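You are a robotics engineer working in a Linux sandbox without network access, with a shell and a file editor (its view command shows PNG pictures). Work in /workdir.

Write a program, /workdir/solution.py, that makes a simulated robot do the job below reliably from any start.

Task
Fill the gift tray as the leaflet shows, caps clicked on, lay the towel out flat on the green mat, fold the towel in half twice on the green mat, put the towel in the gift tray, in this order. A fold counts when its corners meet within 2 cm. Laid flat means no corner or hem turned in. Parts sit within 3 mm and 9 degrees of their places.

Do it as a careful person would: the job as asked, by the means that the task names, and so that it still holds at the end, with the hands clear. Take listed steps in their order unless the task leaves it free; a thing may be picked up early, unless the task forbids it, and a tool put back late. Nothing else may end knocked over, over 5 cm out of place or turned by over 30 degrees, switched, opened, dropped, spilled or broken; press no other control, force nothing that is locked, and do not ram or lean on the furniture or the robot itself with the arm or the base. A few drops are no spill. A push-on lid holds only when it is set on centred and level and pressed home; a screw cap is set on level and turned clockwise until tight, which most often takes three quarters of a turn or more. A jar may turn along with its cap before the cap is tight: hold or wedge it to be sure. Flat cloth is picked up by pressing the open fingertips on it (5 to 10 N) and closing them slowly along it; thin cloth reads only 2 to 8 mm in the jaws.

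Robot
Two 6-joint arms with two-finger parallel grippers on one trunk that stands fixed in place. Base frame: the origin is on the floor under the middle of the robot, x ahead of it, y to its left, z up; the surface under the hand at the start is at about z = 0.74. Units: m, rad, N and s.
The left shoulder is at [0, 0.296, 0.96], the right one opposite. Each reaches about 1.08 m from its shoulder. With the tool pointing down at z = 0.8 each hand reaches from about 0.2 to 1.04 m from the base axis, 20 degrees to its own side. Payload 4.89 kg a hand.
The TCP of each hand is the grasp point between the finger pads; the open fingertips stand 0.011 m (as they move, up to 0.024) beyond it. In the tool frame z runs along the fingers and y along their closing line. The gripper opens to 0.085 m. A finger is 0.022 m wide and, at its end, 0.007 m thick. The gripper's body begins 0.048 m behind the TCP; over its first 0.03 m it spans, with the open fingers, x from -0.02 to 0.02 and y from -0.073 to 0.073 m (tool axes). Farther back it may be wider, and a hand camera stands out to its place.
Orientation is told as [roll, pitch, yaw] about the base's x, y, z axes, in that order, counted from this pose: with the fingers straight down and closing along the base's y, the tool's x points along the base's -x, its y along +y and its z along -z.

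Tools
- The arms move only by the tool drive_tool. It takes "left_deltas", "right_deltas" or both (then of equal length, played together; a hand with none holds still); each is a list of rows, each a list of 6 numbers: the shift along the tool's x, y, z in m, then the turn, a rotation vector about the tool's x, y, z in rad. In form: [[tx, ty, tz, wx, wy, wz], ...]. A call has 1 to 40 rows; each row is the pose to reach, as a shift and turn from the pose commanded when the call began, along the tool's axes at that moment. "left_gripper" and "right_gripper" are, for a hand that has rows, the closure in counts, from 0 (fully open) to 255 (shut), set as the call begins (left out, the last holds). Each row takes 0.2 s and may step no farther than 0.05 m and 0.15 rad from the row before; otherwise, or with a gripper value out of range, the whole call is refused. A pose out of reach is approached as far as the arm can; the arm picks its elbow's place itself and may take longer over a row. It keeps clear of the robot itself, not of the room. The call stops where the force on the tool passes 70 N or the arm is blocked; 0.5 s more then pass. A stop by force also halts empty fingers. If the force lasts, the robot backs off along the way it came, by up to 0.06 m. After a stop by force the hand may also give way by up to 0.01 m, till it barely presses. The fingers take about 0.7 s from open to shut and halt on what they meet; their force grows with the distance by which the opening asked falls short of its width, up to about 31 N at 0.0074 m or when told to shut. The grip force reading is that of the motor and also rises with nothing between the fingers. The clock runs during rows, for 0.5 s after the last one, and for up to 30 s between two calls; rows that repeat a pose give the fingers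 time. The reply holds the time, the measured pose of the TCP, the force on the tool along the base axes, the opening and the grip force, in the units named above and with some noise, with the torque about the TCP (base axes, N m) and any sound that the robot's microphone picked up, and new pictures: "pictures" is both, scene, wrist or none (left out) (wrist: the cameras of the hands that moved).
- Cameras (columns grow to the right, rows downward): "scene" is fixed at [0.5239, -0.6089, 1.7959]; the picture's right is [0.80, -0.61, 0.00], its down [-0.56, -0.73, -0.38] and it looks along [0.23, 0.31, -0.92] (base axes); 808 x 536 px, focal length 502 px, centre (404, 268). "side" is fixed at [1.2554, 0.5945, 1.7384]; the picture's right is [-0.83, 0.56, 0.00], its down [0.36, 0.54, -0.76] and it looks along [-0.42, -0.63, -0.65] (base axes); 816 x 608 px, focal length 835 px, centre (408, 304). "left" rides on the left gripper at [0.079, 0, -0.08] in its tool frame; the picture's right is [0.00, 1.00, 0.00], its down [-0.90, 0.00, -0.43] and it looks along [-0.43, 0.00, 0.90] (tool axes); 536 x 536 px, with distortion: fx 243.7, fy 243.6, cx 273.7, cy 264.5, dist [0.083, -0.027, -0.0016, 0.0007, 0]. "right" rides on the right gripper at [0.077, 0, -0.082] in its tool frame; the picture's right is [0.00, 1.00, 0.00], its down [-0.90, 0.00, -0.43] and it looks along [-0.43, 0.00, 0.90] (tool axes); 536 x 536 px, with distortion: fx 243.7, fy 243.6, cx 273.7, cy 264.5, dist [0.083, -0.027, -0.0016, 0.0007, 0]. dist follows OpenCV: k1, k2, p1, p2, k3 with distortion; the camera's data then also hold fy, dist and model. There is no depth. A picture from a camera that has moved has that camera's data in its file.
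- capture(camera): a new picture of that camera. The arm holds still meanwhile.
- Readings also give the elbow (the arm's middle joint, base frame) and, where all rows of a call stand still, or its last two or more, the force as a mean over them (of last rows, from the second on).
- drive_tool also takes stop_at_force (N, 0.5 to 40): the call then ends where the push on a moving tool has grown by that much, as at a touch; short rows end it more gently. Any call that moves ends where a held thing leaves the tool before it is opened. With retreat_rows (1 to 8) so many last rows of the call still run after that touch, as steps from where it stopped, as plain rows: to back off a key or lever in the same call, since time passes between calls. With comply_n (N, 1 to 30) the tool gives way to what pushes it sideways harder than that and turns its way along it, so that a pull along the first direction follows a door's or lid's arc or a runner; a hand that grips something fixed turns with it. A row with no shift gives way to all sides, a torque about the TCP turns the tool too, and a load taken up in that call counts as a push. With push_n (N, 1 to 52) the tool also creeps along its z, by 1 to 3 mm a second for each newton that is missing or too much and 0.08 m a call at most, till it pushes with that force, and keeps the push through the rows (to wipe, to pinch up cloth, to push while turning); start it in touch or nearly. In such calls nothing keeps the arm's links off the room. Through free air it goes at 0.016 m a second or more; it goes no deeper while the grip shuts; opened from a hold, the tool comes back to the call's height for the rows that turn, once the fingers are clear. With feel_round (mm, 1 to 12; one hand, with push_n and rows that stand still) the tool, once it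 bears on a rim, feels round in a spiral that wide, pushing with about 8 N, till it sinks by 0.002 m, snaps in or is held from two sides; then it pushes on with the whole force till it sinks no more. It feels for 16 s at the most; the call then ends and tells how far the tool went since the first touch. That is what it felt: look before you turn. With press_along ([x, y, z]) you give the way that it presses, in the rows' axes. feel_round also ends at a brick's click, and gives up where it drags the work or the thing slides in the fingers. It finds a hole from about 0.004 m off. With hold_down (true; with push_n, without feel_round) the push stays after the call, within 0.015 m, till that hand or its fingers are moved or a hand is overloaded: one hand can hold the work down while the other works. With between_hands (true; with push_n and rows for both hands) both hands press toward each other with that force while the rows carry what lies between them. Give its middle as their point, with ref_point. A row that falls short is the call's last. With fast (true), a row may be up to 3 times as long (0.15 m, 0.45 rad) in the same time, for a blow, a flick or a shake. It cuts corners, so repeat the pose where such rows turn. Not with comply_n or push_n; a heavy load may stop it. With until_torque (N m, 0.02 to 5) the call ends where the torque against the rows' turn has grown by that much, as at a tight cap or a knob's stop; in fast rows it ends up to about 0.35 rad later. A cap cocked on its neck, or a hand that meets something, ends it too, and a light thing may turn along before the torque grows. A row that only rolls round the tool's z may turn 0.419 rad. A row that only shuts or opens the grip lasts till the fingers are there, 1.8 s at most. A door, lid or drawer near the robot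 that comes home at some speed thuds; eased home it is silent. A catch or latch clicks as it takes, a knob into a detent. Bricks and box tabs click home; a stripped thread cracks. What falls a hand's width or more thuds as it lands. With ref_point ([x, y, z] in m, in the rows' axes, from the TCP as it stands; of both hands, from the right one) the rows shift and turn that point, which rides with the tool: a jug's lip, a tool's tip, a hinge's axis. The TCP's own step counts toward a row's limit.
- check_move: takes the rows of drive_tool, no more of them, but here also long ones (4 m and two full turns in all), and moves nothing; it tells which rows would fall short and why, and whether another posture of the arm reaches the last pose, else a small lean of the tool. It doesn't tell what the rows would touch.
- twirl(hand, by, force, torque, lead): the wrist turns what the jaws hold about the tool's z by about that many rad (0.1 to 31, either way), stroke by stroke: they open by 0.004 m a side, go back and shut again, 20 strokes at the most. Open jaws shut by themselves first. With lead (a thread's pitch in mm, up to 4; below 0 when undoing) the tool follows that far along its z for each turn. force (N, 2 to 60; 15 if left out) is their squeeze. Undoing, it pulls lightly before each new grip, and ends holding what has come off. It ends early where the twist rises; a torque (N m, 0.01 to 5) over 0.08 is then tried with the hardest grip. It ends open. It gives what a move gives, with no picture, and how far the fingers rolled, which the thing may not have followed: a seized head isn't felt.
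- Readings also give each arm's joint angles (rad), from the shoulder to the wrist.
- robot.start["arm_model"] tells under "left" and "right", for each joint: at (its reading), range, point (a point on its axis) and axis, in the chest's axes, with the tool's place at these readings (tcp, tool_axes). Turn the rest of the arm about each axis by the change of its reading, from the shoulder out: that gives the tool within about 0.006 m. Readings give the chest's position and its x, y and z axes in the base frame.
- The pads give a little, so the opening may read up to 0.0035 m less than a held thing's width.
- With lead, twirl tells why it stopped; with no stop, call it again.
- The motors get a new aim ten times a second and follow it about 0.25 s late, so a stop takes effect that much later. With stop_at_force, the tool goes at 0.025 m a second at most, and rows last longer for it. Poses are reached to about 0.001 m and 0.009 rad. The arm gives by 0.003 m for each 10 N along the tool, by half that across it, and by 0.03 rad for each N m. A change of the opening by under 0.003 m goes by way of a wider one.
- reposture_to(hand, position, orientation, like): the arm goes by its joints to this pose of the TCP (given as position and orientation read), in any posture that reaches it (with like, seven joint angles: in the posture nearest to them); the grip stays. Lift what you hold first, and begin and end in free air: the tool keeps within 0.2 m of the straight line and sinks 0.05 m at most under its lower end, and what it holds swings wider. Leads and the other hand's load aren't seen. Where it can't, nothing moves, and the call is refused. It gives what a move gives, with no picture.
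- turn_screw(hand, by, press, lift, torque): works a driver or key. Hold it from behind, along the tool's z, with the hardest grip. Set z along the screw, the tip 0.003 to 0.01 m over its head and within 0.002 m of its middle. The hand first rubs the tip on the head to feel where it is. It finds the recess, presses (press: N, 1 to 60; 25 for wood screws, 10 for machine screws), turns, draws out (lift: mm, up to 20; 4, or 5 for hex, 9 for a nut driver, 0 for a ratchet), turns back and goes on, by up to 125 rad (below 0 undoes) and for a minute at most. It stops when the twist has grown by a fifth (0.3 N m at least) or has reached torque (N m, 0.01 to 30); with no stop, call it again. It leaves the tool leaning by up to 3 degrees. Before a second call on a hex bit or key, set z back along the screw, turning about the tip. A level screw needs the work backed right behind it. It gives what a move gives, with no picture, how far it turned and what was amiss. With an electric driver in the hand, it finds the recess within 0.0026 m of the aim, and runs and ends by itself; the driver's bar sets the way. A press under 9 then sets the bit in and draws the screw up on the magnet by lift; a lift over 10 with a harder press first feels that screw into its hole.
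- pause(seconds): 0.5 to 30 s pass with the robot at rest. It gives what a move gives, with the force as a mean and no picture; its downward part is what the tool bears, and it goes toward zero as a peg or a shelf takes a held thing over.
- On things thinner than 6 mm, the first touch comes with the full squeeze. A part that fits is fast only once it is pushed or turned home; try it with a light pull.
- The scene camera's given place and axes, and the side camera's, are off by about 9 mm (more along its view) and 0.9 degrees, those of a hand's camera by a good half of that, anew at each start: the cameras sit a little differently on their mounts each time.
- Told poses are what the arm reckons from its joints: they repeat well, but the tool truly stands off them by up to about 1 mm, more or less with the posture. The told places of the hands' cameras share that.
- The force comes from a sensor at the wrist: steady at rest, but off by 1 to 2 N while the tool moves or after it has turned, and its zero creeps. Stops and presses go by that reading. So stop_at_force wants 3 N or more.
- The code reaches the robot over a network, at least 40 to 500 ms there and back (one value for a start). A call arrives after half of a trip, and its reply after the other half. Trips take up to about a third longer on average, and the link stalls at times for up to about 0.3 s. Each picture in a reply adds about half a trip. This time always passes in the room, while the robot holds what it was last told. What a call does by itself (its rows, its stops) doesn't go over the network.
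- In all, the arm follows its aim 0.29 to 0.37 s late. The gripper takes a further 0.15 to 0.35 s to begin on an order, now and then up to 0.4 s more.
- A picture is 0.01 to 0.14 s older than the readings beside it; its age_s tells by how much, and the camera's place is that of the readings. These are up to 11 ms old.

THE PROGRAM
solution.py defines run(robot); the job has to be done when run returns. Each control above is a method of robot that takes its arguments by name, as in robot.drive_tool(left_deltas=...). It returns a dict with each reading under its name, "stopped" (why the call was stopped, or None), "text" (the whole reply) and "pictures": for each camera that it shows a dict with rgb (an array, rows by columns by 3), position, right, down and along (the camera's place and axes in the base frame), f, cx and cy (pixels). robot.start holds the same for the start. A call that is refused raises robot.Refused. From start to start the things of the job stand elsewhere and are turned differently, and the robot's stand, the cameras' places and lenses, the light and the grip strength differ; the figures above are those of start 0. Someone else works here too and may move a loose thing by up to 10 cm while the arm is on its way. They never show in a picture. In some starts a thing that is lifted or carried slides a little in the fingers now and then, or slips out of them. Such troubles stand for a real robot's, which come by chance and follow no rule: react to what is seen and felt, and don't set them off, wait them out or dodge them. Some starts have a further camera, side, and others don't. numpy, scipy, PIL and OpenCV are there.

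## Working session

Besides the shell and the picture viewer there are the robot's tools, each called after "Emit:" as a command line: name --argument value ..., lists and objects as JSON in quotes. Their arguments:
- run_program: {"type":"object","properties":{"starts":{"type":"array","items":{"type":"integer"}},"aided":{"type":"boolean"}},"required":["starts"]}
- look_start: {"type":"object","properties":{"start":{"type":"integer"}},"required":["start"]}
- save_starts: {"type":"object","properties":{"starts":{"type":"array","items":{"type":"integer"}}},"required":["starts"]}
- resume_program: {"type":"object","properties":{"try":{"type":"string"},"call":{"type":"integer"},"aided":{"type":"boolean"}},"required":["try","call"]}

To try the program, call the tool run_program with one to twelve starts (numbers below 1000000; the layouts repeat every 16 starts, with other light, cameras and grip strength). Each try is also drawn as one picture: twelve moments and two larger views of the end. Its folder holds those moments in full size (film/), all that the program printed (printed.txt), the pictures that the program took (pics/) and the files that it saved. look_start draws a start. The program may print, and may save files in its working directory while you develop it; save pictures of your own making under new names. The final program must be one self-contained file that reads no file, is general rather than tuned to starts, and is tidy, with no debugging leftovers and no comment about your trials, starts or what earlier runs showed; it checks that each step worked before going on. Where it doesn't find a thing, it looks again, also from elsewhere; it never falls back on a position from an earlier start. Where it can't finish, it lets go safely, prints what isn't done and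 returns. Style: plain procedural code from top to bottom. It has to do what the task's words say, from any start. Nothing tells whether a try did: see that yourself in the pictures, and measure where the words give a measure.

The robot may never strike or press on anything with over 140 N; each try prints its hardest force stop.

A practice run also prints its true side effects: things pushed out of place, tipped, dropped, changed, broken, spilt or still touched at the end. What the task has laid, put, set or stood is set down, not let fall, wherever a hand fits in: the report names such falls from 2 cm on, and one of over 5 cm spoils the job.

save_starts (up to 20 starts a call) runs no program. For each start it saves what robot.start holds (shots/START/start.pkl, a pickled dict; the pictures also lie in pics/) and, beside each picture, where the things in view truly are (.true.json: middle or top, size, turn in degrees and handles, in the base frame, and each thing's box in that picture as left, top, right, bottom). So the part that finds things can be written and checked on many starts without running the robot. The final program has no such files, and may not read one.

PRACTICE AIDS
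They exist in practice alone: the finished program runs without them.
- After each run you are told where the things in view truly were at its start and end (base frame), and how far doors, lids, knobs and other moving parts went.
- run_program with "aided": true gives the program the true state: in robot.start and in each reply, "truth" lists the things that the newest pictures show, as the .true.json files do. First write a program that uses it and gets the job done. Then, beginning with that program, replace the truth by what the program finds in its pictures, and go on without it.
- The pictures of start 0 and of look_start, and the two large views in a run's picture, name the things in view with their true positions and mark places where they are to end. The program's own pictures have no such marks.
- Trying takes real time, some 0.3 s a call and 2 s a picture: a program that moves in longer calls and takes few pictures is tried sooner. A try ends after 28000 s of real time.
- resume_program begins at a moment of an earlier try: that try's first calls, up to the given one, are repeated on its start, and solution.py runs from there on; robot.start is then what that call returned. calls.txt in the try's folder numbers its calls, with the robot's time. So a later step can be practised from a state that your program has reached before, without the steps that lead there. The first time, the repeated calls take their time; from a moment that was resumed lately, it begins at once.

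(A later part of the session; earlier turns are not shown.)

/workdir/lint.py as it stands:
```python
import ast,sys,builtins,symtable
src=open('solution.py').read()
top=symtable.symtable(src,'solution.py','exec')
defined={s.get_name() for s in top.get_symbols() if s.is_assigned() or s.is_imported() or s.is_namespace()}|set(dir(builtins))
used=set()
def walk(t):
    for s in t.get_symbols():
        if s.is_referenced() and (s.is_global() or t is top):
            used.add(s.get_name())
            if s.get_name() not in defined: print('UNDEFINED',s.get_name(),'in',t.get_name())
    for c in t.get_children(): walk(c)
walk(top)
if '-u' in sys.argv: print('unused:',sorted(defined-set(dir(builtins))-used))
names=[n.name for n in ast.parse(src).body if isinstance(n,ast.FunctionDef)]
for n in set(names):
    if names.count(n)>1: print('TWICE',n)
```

```bash
cd /workdir && ls && wc -l src/*.py && cat build.sh && ls runs | tail -20
```

```text
__pycache__
build.sh
ch.py
fo.py
ld.py
lg.sh
lint.py
mont.py
o0.txt
o1.txt
pe.py
pics
rs.py
runs
shots
sm.py
solution.py
spread.py
src
start0
t1.py
t10.py
t11.py
t12.py
t13.py
t14.py
t15.py
t16.py
t17.py
t18.py
t2.py
t20.py
t21.py
t22.py
t23.py
t3.py
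t30.py
t31.py
t32.py
t33.py
t34.py
t35.py
t36.py
t37.py
t38.py
t39.py
t4.py
t40.py
t41.py
t5.py
t6.py
t7.py
t8.py
t9.py
tops.py
tune.py
v
vis.py
   254 src/camera.py
    70 src/dev.py
    44 src/e1.py
     9 src/e10.py
    46 src/e11.py
    20 src/e12.py
    30 src/e13.py
    13 src/e14.py
    44 src/e15.py
    16 src/e2.py
    12 src/e3.py
    32 src/e4.py
    23 src/e5.py
    27 src/e6.py
    47 src/e7.py
    57 src/e8.py
     7 src/e9.py
   434 src/fill.py
   170 src/fill_v1.py
   269 src/find.py
   180 src/find_v1.py
   160 src/grasp.py
   126 src/grasp_v1.py
    25 src/main.py
   220 src/motion.py
    10 src/rs.py
   249 src/shapes.py
   560 src/towel.py
   340 src/towel_old.py
   396 src/towel_v2.py
   436 src/towel_v3.py
   497 src/towel_v4.py
  4823 total
#!/bin/sh
cd /workdir/src; cat "$@" > ../solution.py; python3 -m py_compile ../solution.py; date
cd /workdir; python lint.py
052_start1
052_start13
052_start4
052_start5
052_start9
053_start11
054_start1
054_start11
054_start27
055_start0
055_start2
055_start3
055_start37
055_start41
055_start43
055_start44
055_start45
055_start46
055_start7
055_start8
```

```bash
cd /workdir && cat src/fill.py
```

```text
# ---------------------------------------------------------------- moving and looking among the parts

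ABOVE_ALL = TABLE + 0.12
SEEN = 0.28
NUDGED = vec(0.002, 0.002, 0.0007, 0.02, 0.02, 0.02)
IN_FINGERS = vec(0.004, 0.0005, 0.004, 0.01, 0.05, 0.01)


def go_to(tool, **options):
    """Bring the empty hand to a pose, by a way that is above all parts."""
    start, things = aim(ARM), obstacles()
    for z in max(start[0][2], tool[0][2], ABOVE_ALL) + np.arange(0.0, 0.2, 0.015):
        way = [(at_height(p, z), stretched_to(ARM, at_height(p, z), axes, 0.004)) for p, axes in (start, tool)]
        if all(hand_gaps(row, 0.085, things, 0.02).min() >= 0.02 for row in straight_rows({ARM: way}, 0.02, 0.1)[ARM]):
            break
    reply = travel({ARM: way + [tool]}, step=0.04, rest=2, pictures="wrist", **options)
    all_truth()
    if reply["stopped"]: show("go_to stopped", ARM)
    return make_view(reply["pictures"][ARM], ARM)


def look_at(point, distance, yaw, lean=0.0):
    """A picture of a place, from as near to this distance as the things around it allow."""
    for extra in np.arange(0.0, 0.15, 0.01):
        tool = viewpoint(ARM, point, distance + extra, yaw, lean)
        if hand_gaps(tool, 0.085, obstacles(), 0.035).min() >= 0.035:
            break
    return go_to(tool, grips={ARM: 0})


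def views_of(point):
    """Two close pictures of a place."""
    out = arm_posture(ARM, point, hand_axes())[0]
    turns = sorted((out - 0.6, out + 0.6), key=lambda yaw: abs(yaw - tilt_and_yaw(ARM, *aim(ARM))[1]))
    return [look_at(point, 0.17, yaw, 0.1) for yaw in turns]


def views_round(point, direction=0.0):
    """Four close pictures of a place, two of them from the ends of a direction."""
    out = arm_posture(ARM, point, hand_axes())[0]
    return [look_at(point + heading(side) * 0.1, 0.16, out + wrap(side + math.pi / 2 - out, math.pi))
            for side in direction + vec(0, 2, 1, 3) * math.pi / 2]


def overview():
    return [look_at(on_mat(x, y), 0.42, 0.0) for x, y in ((0.02, -0.45), (0.02, -0.67))]


def others_than(name):
    return {other: pose for other, pose in state["things"].items() if other != name}


def move_along(name, pose):
    """The tray or the insert is found in a new pose; all that belongs together with it has moved as well."""
    things = state["things"]
    motion = compose(levelled(name, pose, TABLE), inverse(levelled(name, things[name], TABLE)))
    for other in ["tray"] + state["seated"]:
        things[other] = compose(motion, things[other])


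def survey(wanted):
    """Search the table for the tray, the board and all parts that are not in their places yet."""
    things, views = state["things"], []
    missing = [name for name in THINGS if name not in state["seated"]]
    last_seen = {name: [things.pop(name)] for name in missing[1:] if name in things}
    for spots in ([(0.08, -0.36, 0.0), (-0.12, -0.4, 0.0), (-0.14, -0.56, 0.5), (-0.14, -0.72, 0.0), (0.0, -0.66, -0.6),
                   (0.1, -0.74, 0.0), (0.14, -0.64, -0.7), (0.1, -0.56, 0.0)],
                  [(x, y, -0.3) for x, y in ((0, -0.3), (-0.18, -0.48), (-0.18, -0.66), (-0.08, -0.8), (0.14, -0.8), (0.2, -0.6))]):
        views += [look_at(on_mat(x, y), 0.31, yaw) for x, y, yaw in spots]
        for name in list(missing):
            others = {} if name == "tray" else others_than(name)
            pose, score = best_fit(name, first_guesses(name, views, others) + last_seen.get(name, []), views, others)
            dev_compare("search", name, pose, [round(f[1], 2) for f in state["dev_fits"]])
            if score > SEEN:
                missing.remove(name)
                things.setdefault(name, levelled(name, pose, TABLE) if name in FLAT_THINGS else pose)
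                if name == "tray":
                    move_along(name, pose)
                    things["leaflet"] = things.get("leaflet") or find_leaflet(views, pose)
        if not set(missing) & set(wanted):
            break
    things.update({name: last_seen[name][0] for name in missing if name in last_seen})
    keep("survey", ([slim(v) for v in views], state["mat"], state["mount"], all_truth()))


def measure_seat(name):
    """Look closely at the place of a part and measure the tray, or the insert in it, anew; returns the views."""
    anchor = "insert" if state["seated"] else "tray"
    for _ in range(3):
        if anchor in state["things"]:
            views = views_of(seat_of(name)[0] + UP * SEATS[name][2])
            point, axes = state["things"][anchor]
            fits = [fit_pose(anchor, (point + vec(x, y, 0), axes), views, LEVEL, others_than(anchor), (8, 4, 2, 2))
                    for x in (-0.008, 0, 0.008) for y in (-0.008, 0, 0.008)]
            pose, score = max(fits, key=lambda fit: fit[1])
            dev_compare("seat", anchor, pose, round(score, 2))
            if score > 0.45:
                move_along(anchor, pose)
                return views
        survey(["tray"])
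    raise GiveUp("the %s is not to be found" % anchor)


def is_seen_at_seat(name, views):
    """Whether a part shows in its place or a little above it; its pose is noted then."""
    seat, others = seat_of(name), others_than(name)
    sunk, score = fit_pose(name, seat, views, NUDGED, others, (4, 3, 2, 2))
    fits = [fit_pose(name, raised(seat, SEATS[name][2] * share), views, FREE, others, (5, 3, 2, 2)) for share in (0.5, 1.0)]
    pose, score = max(fits + [(sunk, score + 0.1)], key=lambda fit: fit[1])
    dev_compare("in place?", name, pose, round(score, 2), ((middle_of(name, pose) - middle_of(name, seat)) * 1000).round(1))
    keep("placed_" + name, ([slim(v) for v in views], all_truth(), state["things"]))
    if score > 0.5:
        state["things"][name] = pose
    return score > 0.5


def is_in_place(name):
    """Whether a part, as it was last seen, is level and as deep in its place as it goes."""
    pose, seat = state["things"][name], seat_of(name)
    offset = middle_of(name, pose) - middle_of(name, seat)
    twist = wrap(bearing(pose[1][:, 0]) - bearing(seat[1][:, 0]), 2 * math.pi / GRIPS[name][4])
    return norm(offset) < 0.006 and offset[2] < 0.0035 and max(tilt_of(pose), abs(twist)) < 0.14


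def measure_part(name):
    """Measure a loose part from close by where it was last seen; returns whether it is there."""
    pose, others = state["things"][name], others_than(name)
    if tilt_of(pose) > (0.3 if name == "card" else 1.0):
        views = views_round(middle_of(name, pose), bearing(max(pose[1].T[::2], key=lambda axis: norm(axis[:2]))))
    else:
        views = views_of(middle_of(name, pose))
    pose, score = settle(name, pose, views, others)
    keep("locate_" + name, ([slim(v) for v in views], all_truth(), state["things"]))
    dev_compare("locate", name, right_way_round(name, pose, views), round(score, 2))
    if score > SEEN:
        state["things"][name] = right_way_round(name, pose, views)
    return score > SEEN


def find_near(name, spots):
    """Seek a part, whichever way up, at one spot after another."""
    others, fits = others_than(name), [(None, 0.0)]
    for spot in spots:
        views = views_round(at_height(spot, floor_under(spot, others) + 0.01))
        guesses = first_guesses(name, views, others) if name == "insert" else guesses_near(name, spot, views, others)
        fits.append(best_fit(name, guesses, views, others))
        keep("fallen_" + name, ([slim(v) for v in views], all_truth(), state["things"], spot))
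        dev_compare("fallen", name, fits[-1][0], [round(float(f[1]), 2) for f in state["dev_fits"]])
        if fits[-1][1] > 0.48:
            break
    pose, score = max(fits, key=lambda fit: fit[1])
    if score > SEEN:
        state["things"][name] = pose


def locate(name, searches):
    """Measure a loose part, after one search upon another till it is there."""
    for search in searches + ["everywhere", "changed", "near", "everywhere"]:
        if search == "everywhere":
            survey([name])
        elif search == "near" and name in state["things"]:
            find_near(name, [at_height(middle_of(name, state["things"][name]), TABLE)])
        elif search == "changed" and "before" in state:
            before, taken_from = state["before"]
            find_near(name, sorted(changed_spots(before, overview()), key=lambda spot: norm((spot - taken_from)[:2]) < 0.03))
        if name in state["things"] and measure_part(name):
            return
    raise GiveUp("the %s is nowhere to be seen" % name)


# ---------------------------------------------------------------- handling the parts

def check_hold(name, width):
    if abs(opening(ARM) - width) > min(0.004, 0.6 * width):
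        show("not held", ARM)
        raise Slipped("the %s is not in the fingers" % name)


def seen_in_hand(name, grasp, view):
    """The pose of the held part in the tool's frame, as one picture shows it."""
    point, axes = compose(view["tool"], inverse(grasp))
    fits = [fit_pose(name, (point + view["tool"][1] @ vec(x, 0, z), axes), [view], IN_FINGERS, others_than(name), (5, 3, 2, 2), view["tool"][1])
            for x in (-0.003, 0, 0.003) for z in (-0.003, 0, 0.003)]
    pose, score = max(fits, key=lambda fit: fit[1])
    dev_compare("expected", name, (point, axes))
    dev_compare("in hand", name, pose, round(score, 2))
    keep("hand_" + name, (slim(view), all_truth(), state["things"], (point, axes)))
    return compose(inverse(view["tool"]), pose)


def pick(name, width, grasp, doubt):
    """Close the fingers on a part; returns how it looks in them. With doubt, the hand first sees that it is still there."""
    pose, things = state["things"][name], obstacles(name)
    tool = compose(pose, grasp)
    play = next((play for play in (0.016, 0.012) if hand_gaps(tool, width + play, things).min() > 0.001), PLAY)
    view = go_to(backed(tool, way_in(name, grasp)), grips={ARM: counts(width + play)})
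    score = fit_pose(name, pose, [view], NUDGED, others_than(name), (4, 3, 2))[1]
    dev_compare("hover", name, pose, round(score, 2))
    if doubt and score < 0.2:
        raise Slipped("the %s is no longer where it was" % name)
    move(ARM, *tool, step=0.005, stop_at_force=5, rest=2)
    show("at " + name, ARM)
    if norm(measured(ARM)[0] - tool[0]) > 0.004:
        raise Slipped("the fingers have met something")
    if name == "card" and width == CARD_WIDTH:
        shift(ARM, -UP * 0.005, step=0.001, stop_at_force=3)
        show("touched", ARM)
    view = make_view(set_grip(ARM, 255, pictures="wrist")["pictures"][ARM], ARM)
    show("shut", ARM); all_truth()
    check_hold(name, width)
    return seen_in_hand(name, grasp, view)


def carry(name, width, grasp, goal):
    """Carry the held part low, by way of the tray's big compartment, to a pose; returns the picture from there."""
    things, start, end = obstacles(name), aim(ARM), compose(goal, grasp)
    points = np.vstack([hand_points(round(width, 3)), relative(grasp, skin(name))])
    aside = state["things"]["tray"][1][:, 0] * max(0.0, relative(state["things"]["tray"], goal[0])[0] - 0.05)
    if norm((end[0] - start[0])[:2]) < 0.06:
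        aside = np.zeros(3)
    rows = [start] + straight_rows({ARM: [start, (end[0] - aside, end[1]), end]}, 0.012, 0.08)[ARM]

    def row_at(row, z):
        return at_height(row[0], z), stretched_to(ARM, at_height(row[0], z), row[1], 0.002)

    lowest = np.array([next(z for z in np.arange(TABLE + 0.012 - (points @ row[1][2]).min(), 2.0, 0.005)
                            if gaps(placed(row_at(row, z), points), things, 0.016).min() >= 0.016) for row in rows])
    lowest[0], lowest[-1] = max(lowest[0], start[0][2]), max(lowest[-1], end[0][2])
    order = np.arange(len(rows))
    heights = (lowest - 0.01 * np.maximum(np.abs(order[:, None] - order) - 1, 0)).max(axis=1)
    way = [row_at(row, z) for row, z in zip(rows, heights)] + [end]
    dev_drop(name, way, width)
    reply = travel({ARM: way}, step=0.016, rest=2, pictures="wrist")
    show("carried", ARM); all_truth()
    check_hold(name, width)
    if reply["stopped"]:
        raise Slipped("the hand was stopped on its way")
    return make_view(reply["pictures"][ARM], ARM)


def release(name, width, grasp):
    set_grip(ARM, counts(width + PLAY), rows=4)
    move(ARM, *backed(aim(ARM), way_in(name, grasp)), step=0.012)


def set_down(name, width, grasp, goal):
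    """Bring the held part to a pose on a floor and leave it there."""
    carry(name, width, grasp, raised(goal, 0.012))
    shift(ARM, -UP * 0.018, step=0.003, stop_at_force=4)
    show("set down", ARM)
    check_hold(name, width)
    state["things"][name] = goal
    release(name, width, grasp)


def press(force, **options):
    return set_grip(ARM, 255, rows=8, push_n=force, press_along=[float(x) for x in -aim(ARM)[1][2]], **options)


def slide_in(name, width, grasp, first_seen):
    """Bring the held part into its place, feeling for it where it stops on the rim; returns whether it went in."""
    depth = SEATS[name][2]
    view = carry(name, width, grasp, raised(seat_of(name), depth + 0.008))
    for attempt in range(3):
        seen = seen_in_hand(name, grasp, view)
        slid = middle_of(name, seen) - middle_of(name, first_seen)
        held = inverse(grasp)[0] + slid * (norm(slid) > 0.0015), inverse(grasp)[1]
        print("   slid", (slid * 1000).round(1), "turned", np.degrees(turn_between(first_seen[1], seen[1])).round(1))
        if name != "insert":
            others = dict(others_than("insert"), **{name: compose(view["tool"], seen)})
            pose, score = fit_pose("insert", state["things"]["insert"], [view], LEVEL, others, (8, 4, 2, 2))
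            dev_compare("anchor", "insert", pose, round(score, 2))
            if score < 0.2:
                return False
            if attempt or norm(pose[0] - state["things"]["insert"][0]) > 0.003:
                move_along("insert", pose)
        tool = compose(seat_of(name), inverse(held))
        move(ARM, *raised(tool, depth + 0.005), rest=1)
        state["snapped"] = False
        move(ARM, *raised(tool, -0.005), step=0.003, stop_at_force=6)
        touch = measured(ARM)[0][2] - tool[0][2]
        for feel in ({}, {"feel_round": 3 + attempt}, None):
            check_hold(name, width)
            height = measured(ARM)[0][2] - tool[0][2]
            show("down %.4f" % height, ARM)
            if state["snapped"] if name in CLICKING else height < max(min(0.005, depth / 2), touch - 0.7 * depth):
                return True
            if feel is not None:
                press(14 if name in CLICKING else 8, **feel)
        if name in CLICKING and height < 0.003:
            return True
        view = make_view(move(ARM, *raised(tool, depth + 0.008), step=0.008, rest=2, pictures="wrist")["pictures"][ARM], ARM)
        check_hold(name, width)
    return False


def press_home(name):
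    """Press a lid or cap that sits level on its neck with the shut fingertips, till it clicks."""
    top = placed(state["things"][name], UP * SHAPES[name]["height"])
    tools = [fingertip_pose(top, stretched_to(ARM, top + UP * 0.06, hand_axes(yaw), 0.005)) for yaw in ANY_YAW]
    tool = min(tools, key=lambda tool: awkwardness(tool, 0.0, 0.02, obstacles(name)) if tool[1][2, 2] < -0.9 else math.inf)
    go_to(raised(tool, 0.015), grips={ARM: 255})
    move(ARM, *raised(tool, -0.005), step=0.003, stop_at_force=5)
    press(32)
    show("pressed home", ARM)
    shift(ARM, UP * 0.03, step=0.012)


def transfer(name, doubt):
    """Take a part and put it in its place, or else where it can be taken better; returns whether it went in."""
    pose = state["things"][name]
    goal, plan = seat_of(name), plan_seating(name, pose)
    seating = plan is not None
    if not seating:
        goal, plan = plan_stopover(name, pose)
        print("   stopover", np.round(goal[1][:, 2], 2))
    _, width, taking, leaving = plan
    print("   plan %.1f" % plan[0], width, "take", compose(pose, taking)[1][:, 2].round(2), "leave", compose(goal, leaving)[1][:, 2].round(2))
    before = overview(), middle_of(name, pose)
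    state.setdefault("before", before)
    first_seen = pick(name, width, taking, doubt)
    state.update(lifted=True, snapped=False, before=before)
    if seating and slide_in(name, width, leaving, compose(first_seen, compose(taking, inverse(leaving)))):
        state["things"][name] = seat_of(name)
        release(name, width, leaving)
        return True
    set_down(name, width, *((taking, pose) if seating else (leaving, goal)))
    return False


def free_hand():
    """After a mishap: set down what may still be in the fingers, open them a little and draw back."""
    if opening(ARM) > 0.0012 and state["lifted"]:
        shift(ARM, UP * (TABLE - aim(ARM)[0][2]), step=0.004, stop_at_force=4)
    set_grip(ARM, counts(opening(ARM) + PLAY), rows=4)
    point, axes = backed(aim(ARM), 0.05)
    move(ARM, point, stretched_to(ARM, point, axes, 0.004), step=0.015, rest=10)


def fit_part(name):
    """Bring a part into its place, anew until it is seen to sit there, and a lid or cap until it has clicked."""
    searches, went_in, misses, presses = ["there"], False, 0, 0
    state.pop("before", None)
    for _ in range(10):
        views = measure_seat(name)
        if not (went_in and is_seen_at_seat(name, views)):
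            locate(name, searches)
        if is_in_place(name):
            if name not in CLICKING or state["snapped"] or presses == 2:
                state["things"][name] = levelled(name, state["things"][name], seat_of(name)[0][2])
                return state["seated"].append(name)
            press_home(name)
            went_in, presses = True, presses + 1
            continue
        try:
            went_in = state["lifted"] = False
            went_in = transfer(name, doubt=misses % 2 == 0)
            searches, misses = ["changed"] if went_in else ["there", "near", "changed"], 0
        except Slipped as trouble:
            print("SLIP", trouble)
            free_hand()
            misses = 0 if state["lifted"] else misses + 1
            searches = (["changed"], ["there", "changed"], ["near"])[misses % 3]
    raise GiveUp("the %s does not sit in its place" % name)


# ---------------------------------------------------------------- cloth that clings to the insert

PYJAMA_TINT = vec(0.165, -0.58)


def cloth_at_insert():
    """The place on an end of the insert that the pyjama top lies against and the way out from there, or None."""
    pose, (length, width) = state["things"]["insert"], half_sizes("insert")
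    for side in (1, -1):
        end = upright(placed(pose, (side * length, 0, 0.004)), bearing(side * pose[1][:, 0]))
        view = features(look_at(placed(end, (0.02, 0, 0)), 0.2, arm_posture(ARM, end[0], hand_axes())[0]))
        strip = plan_grid((0.012, 0), 0.008, width, 0.0, CELL)
        cloth = np.linalg.norm(sample(view["tints"], project(view, placed(end, strip))) - PYJAMA_TINT, axis=2) < 0.13
        print("   cloth", round(cloth.mean(), 2)); keep("cloth", (slim(view), all_truth(), end))
        if cloth.mean() > 0.08:
            return placed(end, (0, strip[cloth][:, 1].mean(), 0)), end[1][:, 0]
    return None


def draw_from_cloth(outward):
    """Move the insert a little way from the cloth, so that what clings to it comes to lie flat."""
    pose = state["things"]["insert"]
    moved = pose[0] - outward * 0.055, pose[1]
    goal = levelled("insert", moved, max(floor_under(point, others_than("insert")) for point in corners_of("insert", moved)))
    plan = plan_transfer("insert", ways_to_take("insert", pose, seating_holds("insert", pose)), goal, 0.02, 1)
    if plan is None:
        raise Slipped("the fingers cannot get at the insert")
    _, width, taking, leaving = plan
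    pick("insert", width, taking, True)
    state["lifted"] = True
    set_down("insert", width, leaving, goal)


def push_off_cloth(place, outward):
    """Pin the cloth on the table with one finger and open the hand, so that the other pushes the insert off it."""
    out = arm_posture(ARM, place, hand_axes())[0]
    axes = turn(np.cross(UP, outward) * 0.2) @ hand_axes(out + wrap(bearing(outward) + math.pi / 2 - out, math.pi))
    axes = stretched_to(ARM, place + UP * 0.1, axes)
    tip = at_height(place + outward * 0.02, TABLE)
    go_to(fingertip_pose(tip + UP * 0.07, axes), grips={ARM: counts(0.016)})
    move(ARM, *fingertip_pose(tip - UP * 0.005, axes), step=0.004, stop_at_force=15)
    show("pinned", ARM)
    for width in np.linspace(0.016, 0.072, 5):
        shift(ARM, -outward * 0.002, grip=counts(width), rest=6, push_n=45, press_along=[float(x) for x in -axes[2]])
        show("spread", ARM)
    shift(ARM, UP * 0.06, step=0.006)


def free_insert():
    """See to it that no cloth comes along with the insert."""
    drawn = False
    for _ in range(4):
        locate("insert", ["there", "near"])
        touch = cloth_at_insert()
        print("   top", all_truth().get("yellow pyjama top", {}).get("centre"))
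        if touch is None:
            return
        try:
            state["lifted"] = False
            if drawn:
                push_off_cloth(*touch)
            else:
                draw_from_cloth(touch[1])
            drawn = True
        except Slipped:
            free_hand()
```

```bash
cd /workdir && grep -v "^ *$" runs/055_start43/log.txt | head -70 | cut -c1-220; ls runs/055_start43
```

```text
calib left [0.0048 -0.0066 -0.0022 -0.0074 0.0120 -0.0023 0.8242 -0.0403 0.7405 -0.0022 0.3495 0.4698] 0.09914055363122883 1127
calib right [0.0020 0.0022 0.0033 -0.0044 -0.0014 -0.0034 0.8244 -0.0389 0.7392 0.0011 0.3500 0.4703] 0.09016713786031783 1190
   search tray true [0.835, -0.395, 0.752] y -90.0 t 0 err [-0.8  0.4 -0.6] yaw 0.1 tilt 0.0 [0.78, 0.7, 0.64]
   search board true [0.856, -0.603, 0.75] y -175.0 t 0 err [-1.   0.  -5.1] yaw 4.4 tilt 0.0 [0.52, 0.52, 0.39]
   search insert true [0.909, -0.732, 0.763] y -82.0 t 4 err [-1.   0.7 -0.2] yaw -81.9 tilt 3.3 [0.83, 0.83, 0.83]
   search bottle true [0.769, -0.582, 0.791] y -145.0 t 0 err [-0.5  0.6 -0.3] yaw -153.6 tilt 0.0 [0.71, 0.72, 0.17]
   search card true [0.712, -0.65, 0.777] y -175.0 t 0 err [-0.7 -0.1 -0.6] yaw 4.7 tilt 0.0 [0.63, 0.18, 0.28, 0.55]
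   search case true [0.916, -0.545, 0.76] y -49.0 t 0 err [-1.  -0.2 -0.6] yaw -49.3 tilt 0.0 [0.66, 0.55, 0.66]
   search lid true [0.7, -0.59, 0.757] y -97.0 t 0 err [-0.9  0.1 -0.5] yaw -99.0 tilt 0.0 [0.63, 0.63, 0.63]
   search cap true [1.043, -0.599, 0.756] y -27.0 t 27 err [-2.1  0.2 -0.2] yaw 1.0 tilt 25.0 [0.79, 0.47, 0.41]
   search tin true [0.812, -0.735, 0.756] y 88.0 t 0 err [-0.4  0.5  0.2] yaw -121.8 tilt 0.0 [0.49, 0.29, 0.32]
mode full
   locate insert true [0.909, -0.732, 0.763] y -82.0 t 4 err [-1.   0.2 -0.7] yaw -81.8 tilt 3.0 0.66
   cloth 0.58
   top [0.98, -0.915, 0.769]
   hover insert true [0.909, -0.732, 0.763] y -82.0 t 4 err [-1.   0.2 -0.7] yaw -81.8 tilt 3.0 0.66
[at insert] t=113.7 real=226 stop= | r [0.9074, -0.7314, 0.7882] o=0.0713 F=[-0.1, -0.1, -0.1]  
[shut] t=115.9 real=245 stop= | r [0.9075, -0.7313, 0.7882] o=0.0552 F=[0.5, -0.4, 2.5]  
   expected insert true [0.907, -0.732, 0.763] y -82.0 t 4 err [ 0.7 -0.8 -0.7] yaw -81.9 tilt 3.0
   in hand insert true [0.907, -0.732, 0.763] y -82.0 t 4 err [ 0.1  0.3 -1.2] yaw -81.9 tilt 3.0 0.57
[carried] t=119.3 real=289 stop= | r [0.8995, -0.675, 0.8044] o=0.0552 F=[-0.3, -0.5, -0.5]  
[set down] t=121.5 real=311 stop=stopped in row 7 (right hand): the force on the tool changed by as much as was asked; the  | r [0.8997, -0.6751, 0.7922] o=0.0552 F=[0.4, 0.1, 0.1]  
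   locate insert true [0.9, -0.679, 0.767] y -82.0 t 7 err [-0.8  0.5 -1.1] yaw -82.1 tilt 6.3 0.72
   cloth 0.35
   top [0.973, -0.894, 0.767]
[pinned] t=141.6 real=349 stop=stopped in row 15 (right hand): the force on the tool changed by as much as was asked; the | r [0.9208, -0.7858, 0.7909] o=0.016 F=[-1.1, 0.3, 2.7]  
[spread] t=143.7 real=354 stop= | r [0.9209, -0.786, 0.7903] o=0.0164 F=[-5.8, -1.0, 44.8]  
[spread] t=146.5 real=398 stop= | r [0.9208, -0.7831, 0.7645] o=0.0364 F=[-5.2, 1.2, 37.4]  
[spread] t=148.6 real=447 stop= | r [0.9203, -0.7798, 0.7598] o=0.0532 F=[-5.0, 3.7, 45.5]  
[spread] t=150.8 real=486 stop= | r [0.9205, -0.7764, 0.7482] o=0.0799 F=[-1.9, 4.4, 42.2]  
[spread] t=153.0 real=513 stop= | r [0.9203, -0.7761, 0.7477] o=0.0799 F=[0.9, 0.8, 44.1]  
   locate insert true [0.9, -0.638, 0.773] y -84.0 t 8 err [  3.2 -42.7 -17. ] yaw -82.6 tilt 0.0 0.1
   fallen insert true [0.9, -0.638, 0.773] y -84.0 t 8 err [-0.4  0.3 -2.4] yaw -84.5 tilt 7.4 [0.62, 0.62, 0.62]
   locate insert true [0.9, -0.638, 0.773] y -84.0 t 8 err [-0.5  0.7 -1.6] yaw -84.4 tilt 7.7 0.72
   cloth 0.28
   top [0.964, -0.875, 0.765]
[pinned] t=194.8 real=648 stop=stopped in row 15 (right hand): the force on the tool changed by as much as was asked; the | r [0.9224, -0.7462, 0.7895] o=0.0155 F=[0.2, 0.4, 2.8]  
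[spread] t=197.1 real=665 stop= | r [0.9225, -0.7468, 0.7886] o=0.016 F=[-2.5, -4.1, 44.3]  
[spread] t=199.3 real=684 stop= | r [0.9232, -0.7447, 0.7616] o=0.0344 F=[-1.6, -3.1, 33.8]  
[spread] t=202.1 real=712 stop= | r [0.9231, -0.7419, 0.7575] o=0.0484 F=[0.6, -2.6, 28.2]  
[spread] t=204.2 real=734 stop= | r [0.9219, -0.7386, 0.7539] o=0.0631 F=[-1.9, -0.5, 24.5]  
[spread] t=206.4 real=758 stop= | r [0.9216, -0.7378, 0.7496] o=0.076 F=[-0.4, -3.3, 17.7]  
   locate insert true [0.893, -0.592, 0.777] y -79.0 t 8 err [  9.  -45.2 -10. ] yaw -80.5 tilt 0.0 0.14
   fallen insert true [0.893, -0.592, 0.777] y -79.0 t 8 err [ 0.2  0.9 -1.1] yaw -79.3 tilt 7.6 [0.64, 0.64, 0.64]
   locate insert true [0.893, -0.592, 0.777] y -79.0 t 8 err [-0.   0.7 -1. ] yaw -79.3 tilt 7.8 0.73
   cloth 0.0
   cloth 0.0
   top [0.958, -0.858, 0.763]
===== insert
   seat tray true [0.835, -0.395, 0.752] y -90.0 t 0 err [-0.4  0.6 -0.4] yaw 0.0 tilt 0.0 0.84
   locate insert true [0.893, -0.592, 0.777] y -79.0 t 8 err [ 0.   0.7 -1. ] yaw -79.2 tilt 7.8 0.73
   plan 1.0 0.055 take [-0.02  0.14 -0.99] leave [ 0.  0. -1.]
   hover insert true [0.893, -0.592, 0.777] y -79.0 t 8 err [ 0.   0.7 -1. ] yaw -79.2 tilt 7.8 0.69
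[at insert] t=269.9 real=874 stop= | r [0.8933, -0.5947, 0.7995] o=0.0713 F=[-0.2, -0.1, 0.4]  
[shut] t=272.3 real=879 stop= | r [0.8933, -0.5947, 0.7997] o=0.0552 F=[-0.7, -0.5, 0.6]  
   expected insert true [0.893, -0.592, 0.777] y -79.0 t 8 err [-0.1  0.5 -1. ] yaw -79.4 tilt 7.9
   in hand insert true [0.893, -0.592, 0.777] y -79.0 t 8 err [-0.6  0.5 -1.1] yaw -79.0 tilt 7.5 0.57
[carried] t=279.7 real=895 stop= | r [0.971, -0.3936, 0.8124] o=0.0552 F=[-0.3, -0.5, 0.0]  
   expected insert true [0.971, -0.394, 0.789] y -89.0 t 1 err [-0.1  0.5 -0.5] yaw -89.8 tilt 0.3
   in hand insert true [0.971, -0.394, 0.789] y -89.0 t 1 err [-0.7  0.4 -0.5] yaw -89.4 tilt 0.3 0.55
   slid [-0.1 -0.1 -0.1] turned [ 0.3 -0.1 -0. ]
[down -0.0011] t=283.9 real=902 stop= | r [0.971, -0.3936, 0.7848] o=0.0552 F=[1.2, 0.2, 4.5]  
   seat tray true [0.835, -0.395, 0.752] y -90.0 t 0 err [-8.5  0.8 -0.4] yaw -0.2 tilt 0.0 0.72
   in place? insert true [0.971, -0.394, 0.762] y -90.0 t 0 err [-7.8 -0.4 -0.7] yaw -89.9 tilt 0.9 0.41 [-0.3  0.2 -0.7]
   fallen insert true [0.971, -0.394, 0.762] y -90.0 t 0 err [-0.7  0.1 -1.4] yaw -89.5 tilt 0.1 [0.58, 0.58, 0.58]
   locate insert true [0.971, -0.394, 0.762] y -90.0 t 0 err [-0.9 -0.1 -0.7] yaw -89.6 tilt 0.0 0.72
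   plan 1.7 0.055 take [ 0.  0. -1.] leave [ 0.  0. -1.]
   hover insert true [0.971, -0.394, 0.762] y -90.0 t 0 err [-0.9 -0.1 -0.7] yaw -89.6 tilt 0.0 0.72
[at insert] t=340.6 real=992 stop= | r [0.9694, -0.394, 0.7857] o=0.0713 F=[0.2, 0.0, 0.6]  
[shut] t=342.7 real=996 stop= | r [0.9696, -0.394, 0.786] o=0.0552 F=[0.1, -0.3, 0.3]  
calls.txt
film
film.png
k001_survey.pkl
k002_locate_insert.pkl
k003_cloth.pkl
k004_hand_insert.pkl
k005_locate_insert.pkl
k006_cloth.pkl
k007_locate_insert.pkl
k008_fallen_insert.pkl
k009_locate_insert.pkl
k010_cloth.pkl
k011_locate_insert.pkl
k012_fallen_insert.pkl
k013_locate_insert.pkl
k014_cloth.pkl
k015_cloth.pkl
k016_locate_insert.pkl
k017_hand_insert.pkl
k018_hand_insert.pkl
k019_placed_insert.pkl
k020_fallen_insert.pkl
k021_locate_insert.pkl
k022_hand_insert.pkl
k023_hand_insert.pkl
k024_hand_insert.pkl
k025_hand_insert.pkl
k026_locate_insert.pkl
k027_hand_insert.pkl
k028_locate_insert.pkl
k029_hand_insert.pkl
k030_hand_insert.pkl
k031_placed_insert.pkl
k032_locate_tin.pkl
k033_hand_tin.pkl
k034_hand_tin.pkl
k035_placed_tin.pkl
k036_locate_bottle.pkl
k037_survey.pkl
k038_locate_bottle.pkl
k039_hand_bottle.pkl
k040_hand_bottle.pkl
k041_placed_bottle.pkl
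k042_locate_lid.pkl
k043_hand_lid.pkl
k044_hand_lid.pkl
k045_placed_lid.pkl
k046_locate_cap.pkl
k047_hand_cap.pkl
k048_hand_cap.pkl
k049_placed_cap.pkl
k050_locate_card.pkl
k051_hand_card.pkl
k052_hand_card.pkl
k053_placed_card.pkl
k054_locate_case.pkl
k055_hand_case.pkl
k056_hand_case.pkl
k057_placed_case.pkl
k058_towel.pkl
k059_towel.pkl
k060_towel.pkl
k061_towel.pkl
k062_towel.pkl
k063_towel.pkl
k064_towel.pkl
k065_towel.pkl
k066_towel.pkl
k067_towel.pkl
k068_towel.pkl
k069_towel.pkl
k070_towel.pkl
k071_towel.pkl
k072_towel.pkl
k073_towel.pkl
log.txt
pics
printed.txt
solution.py
```

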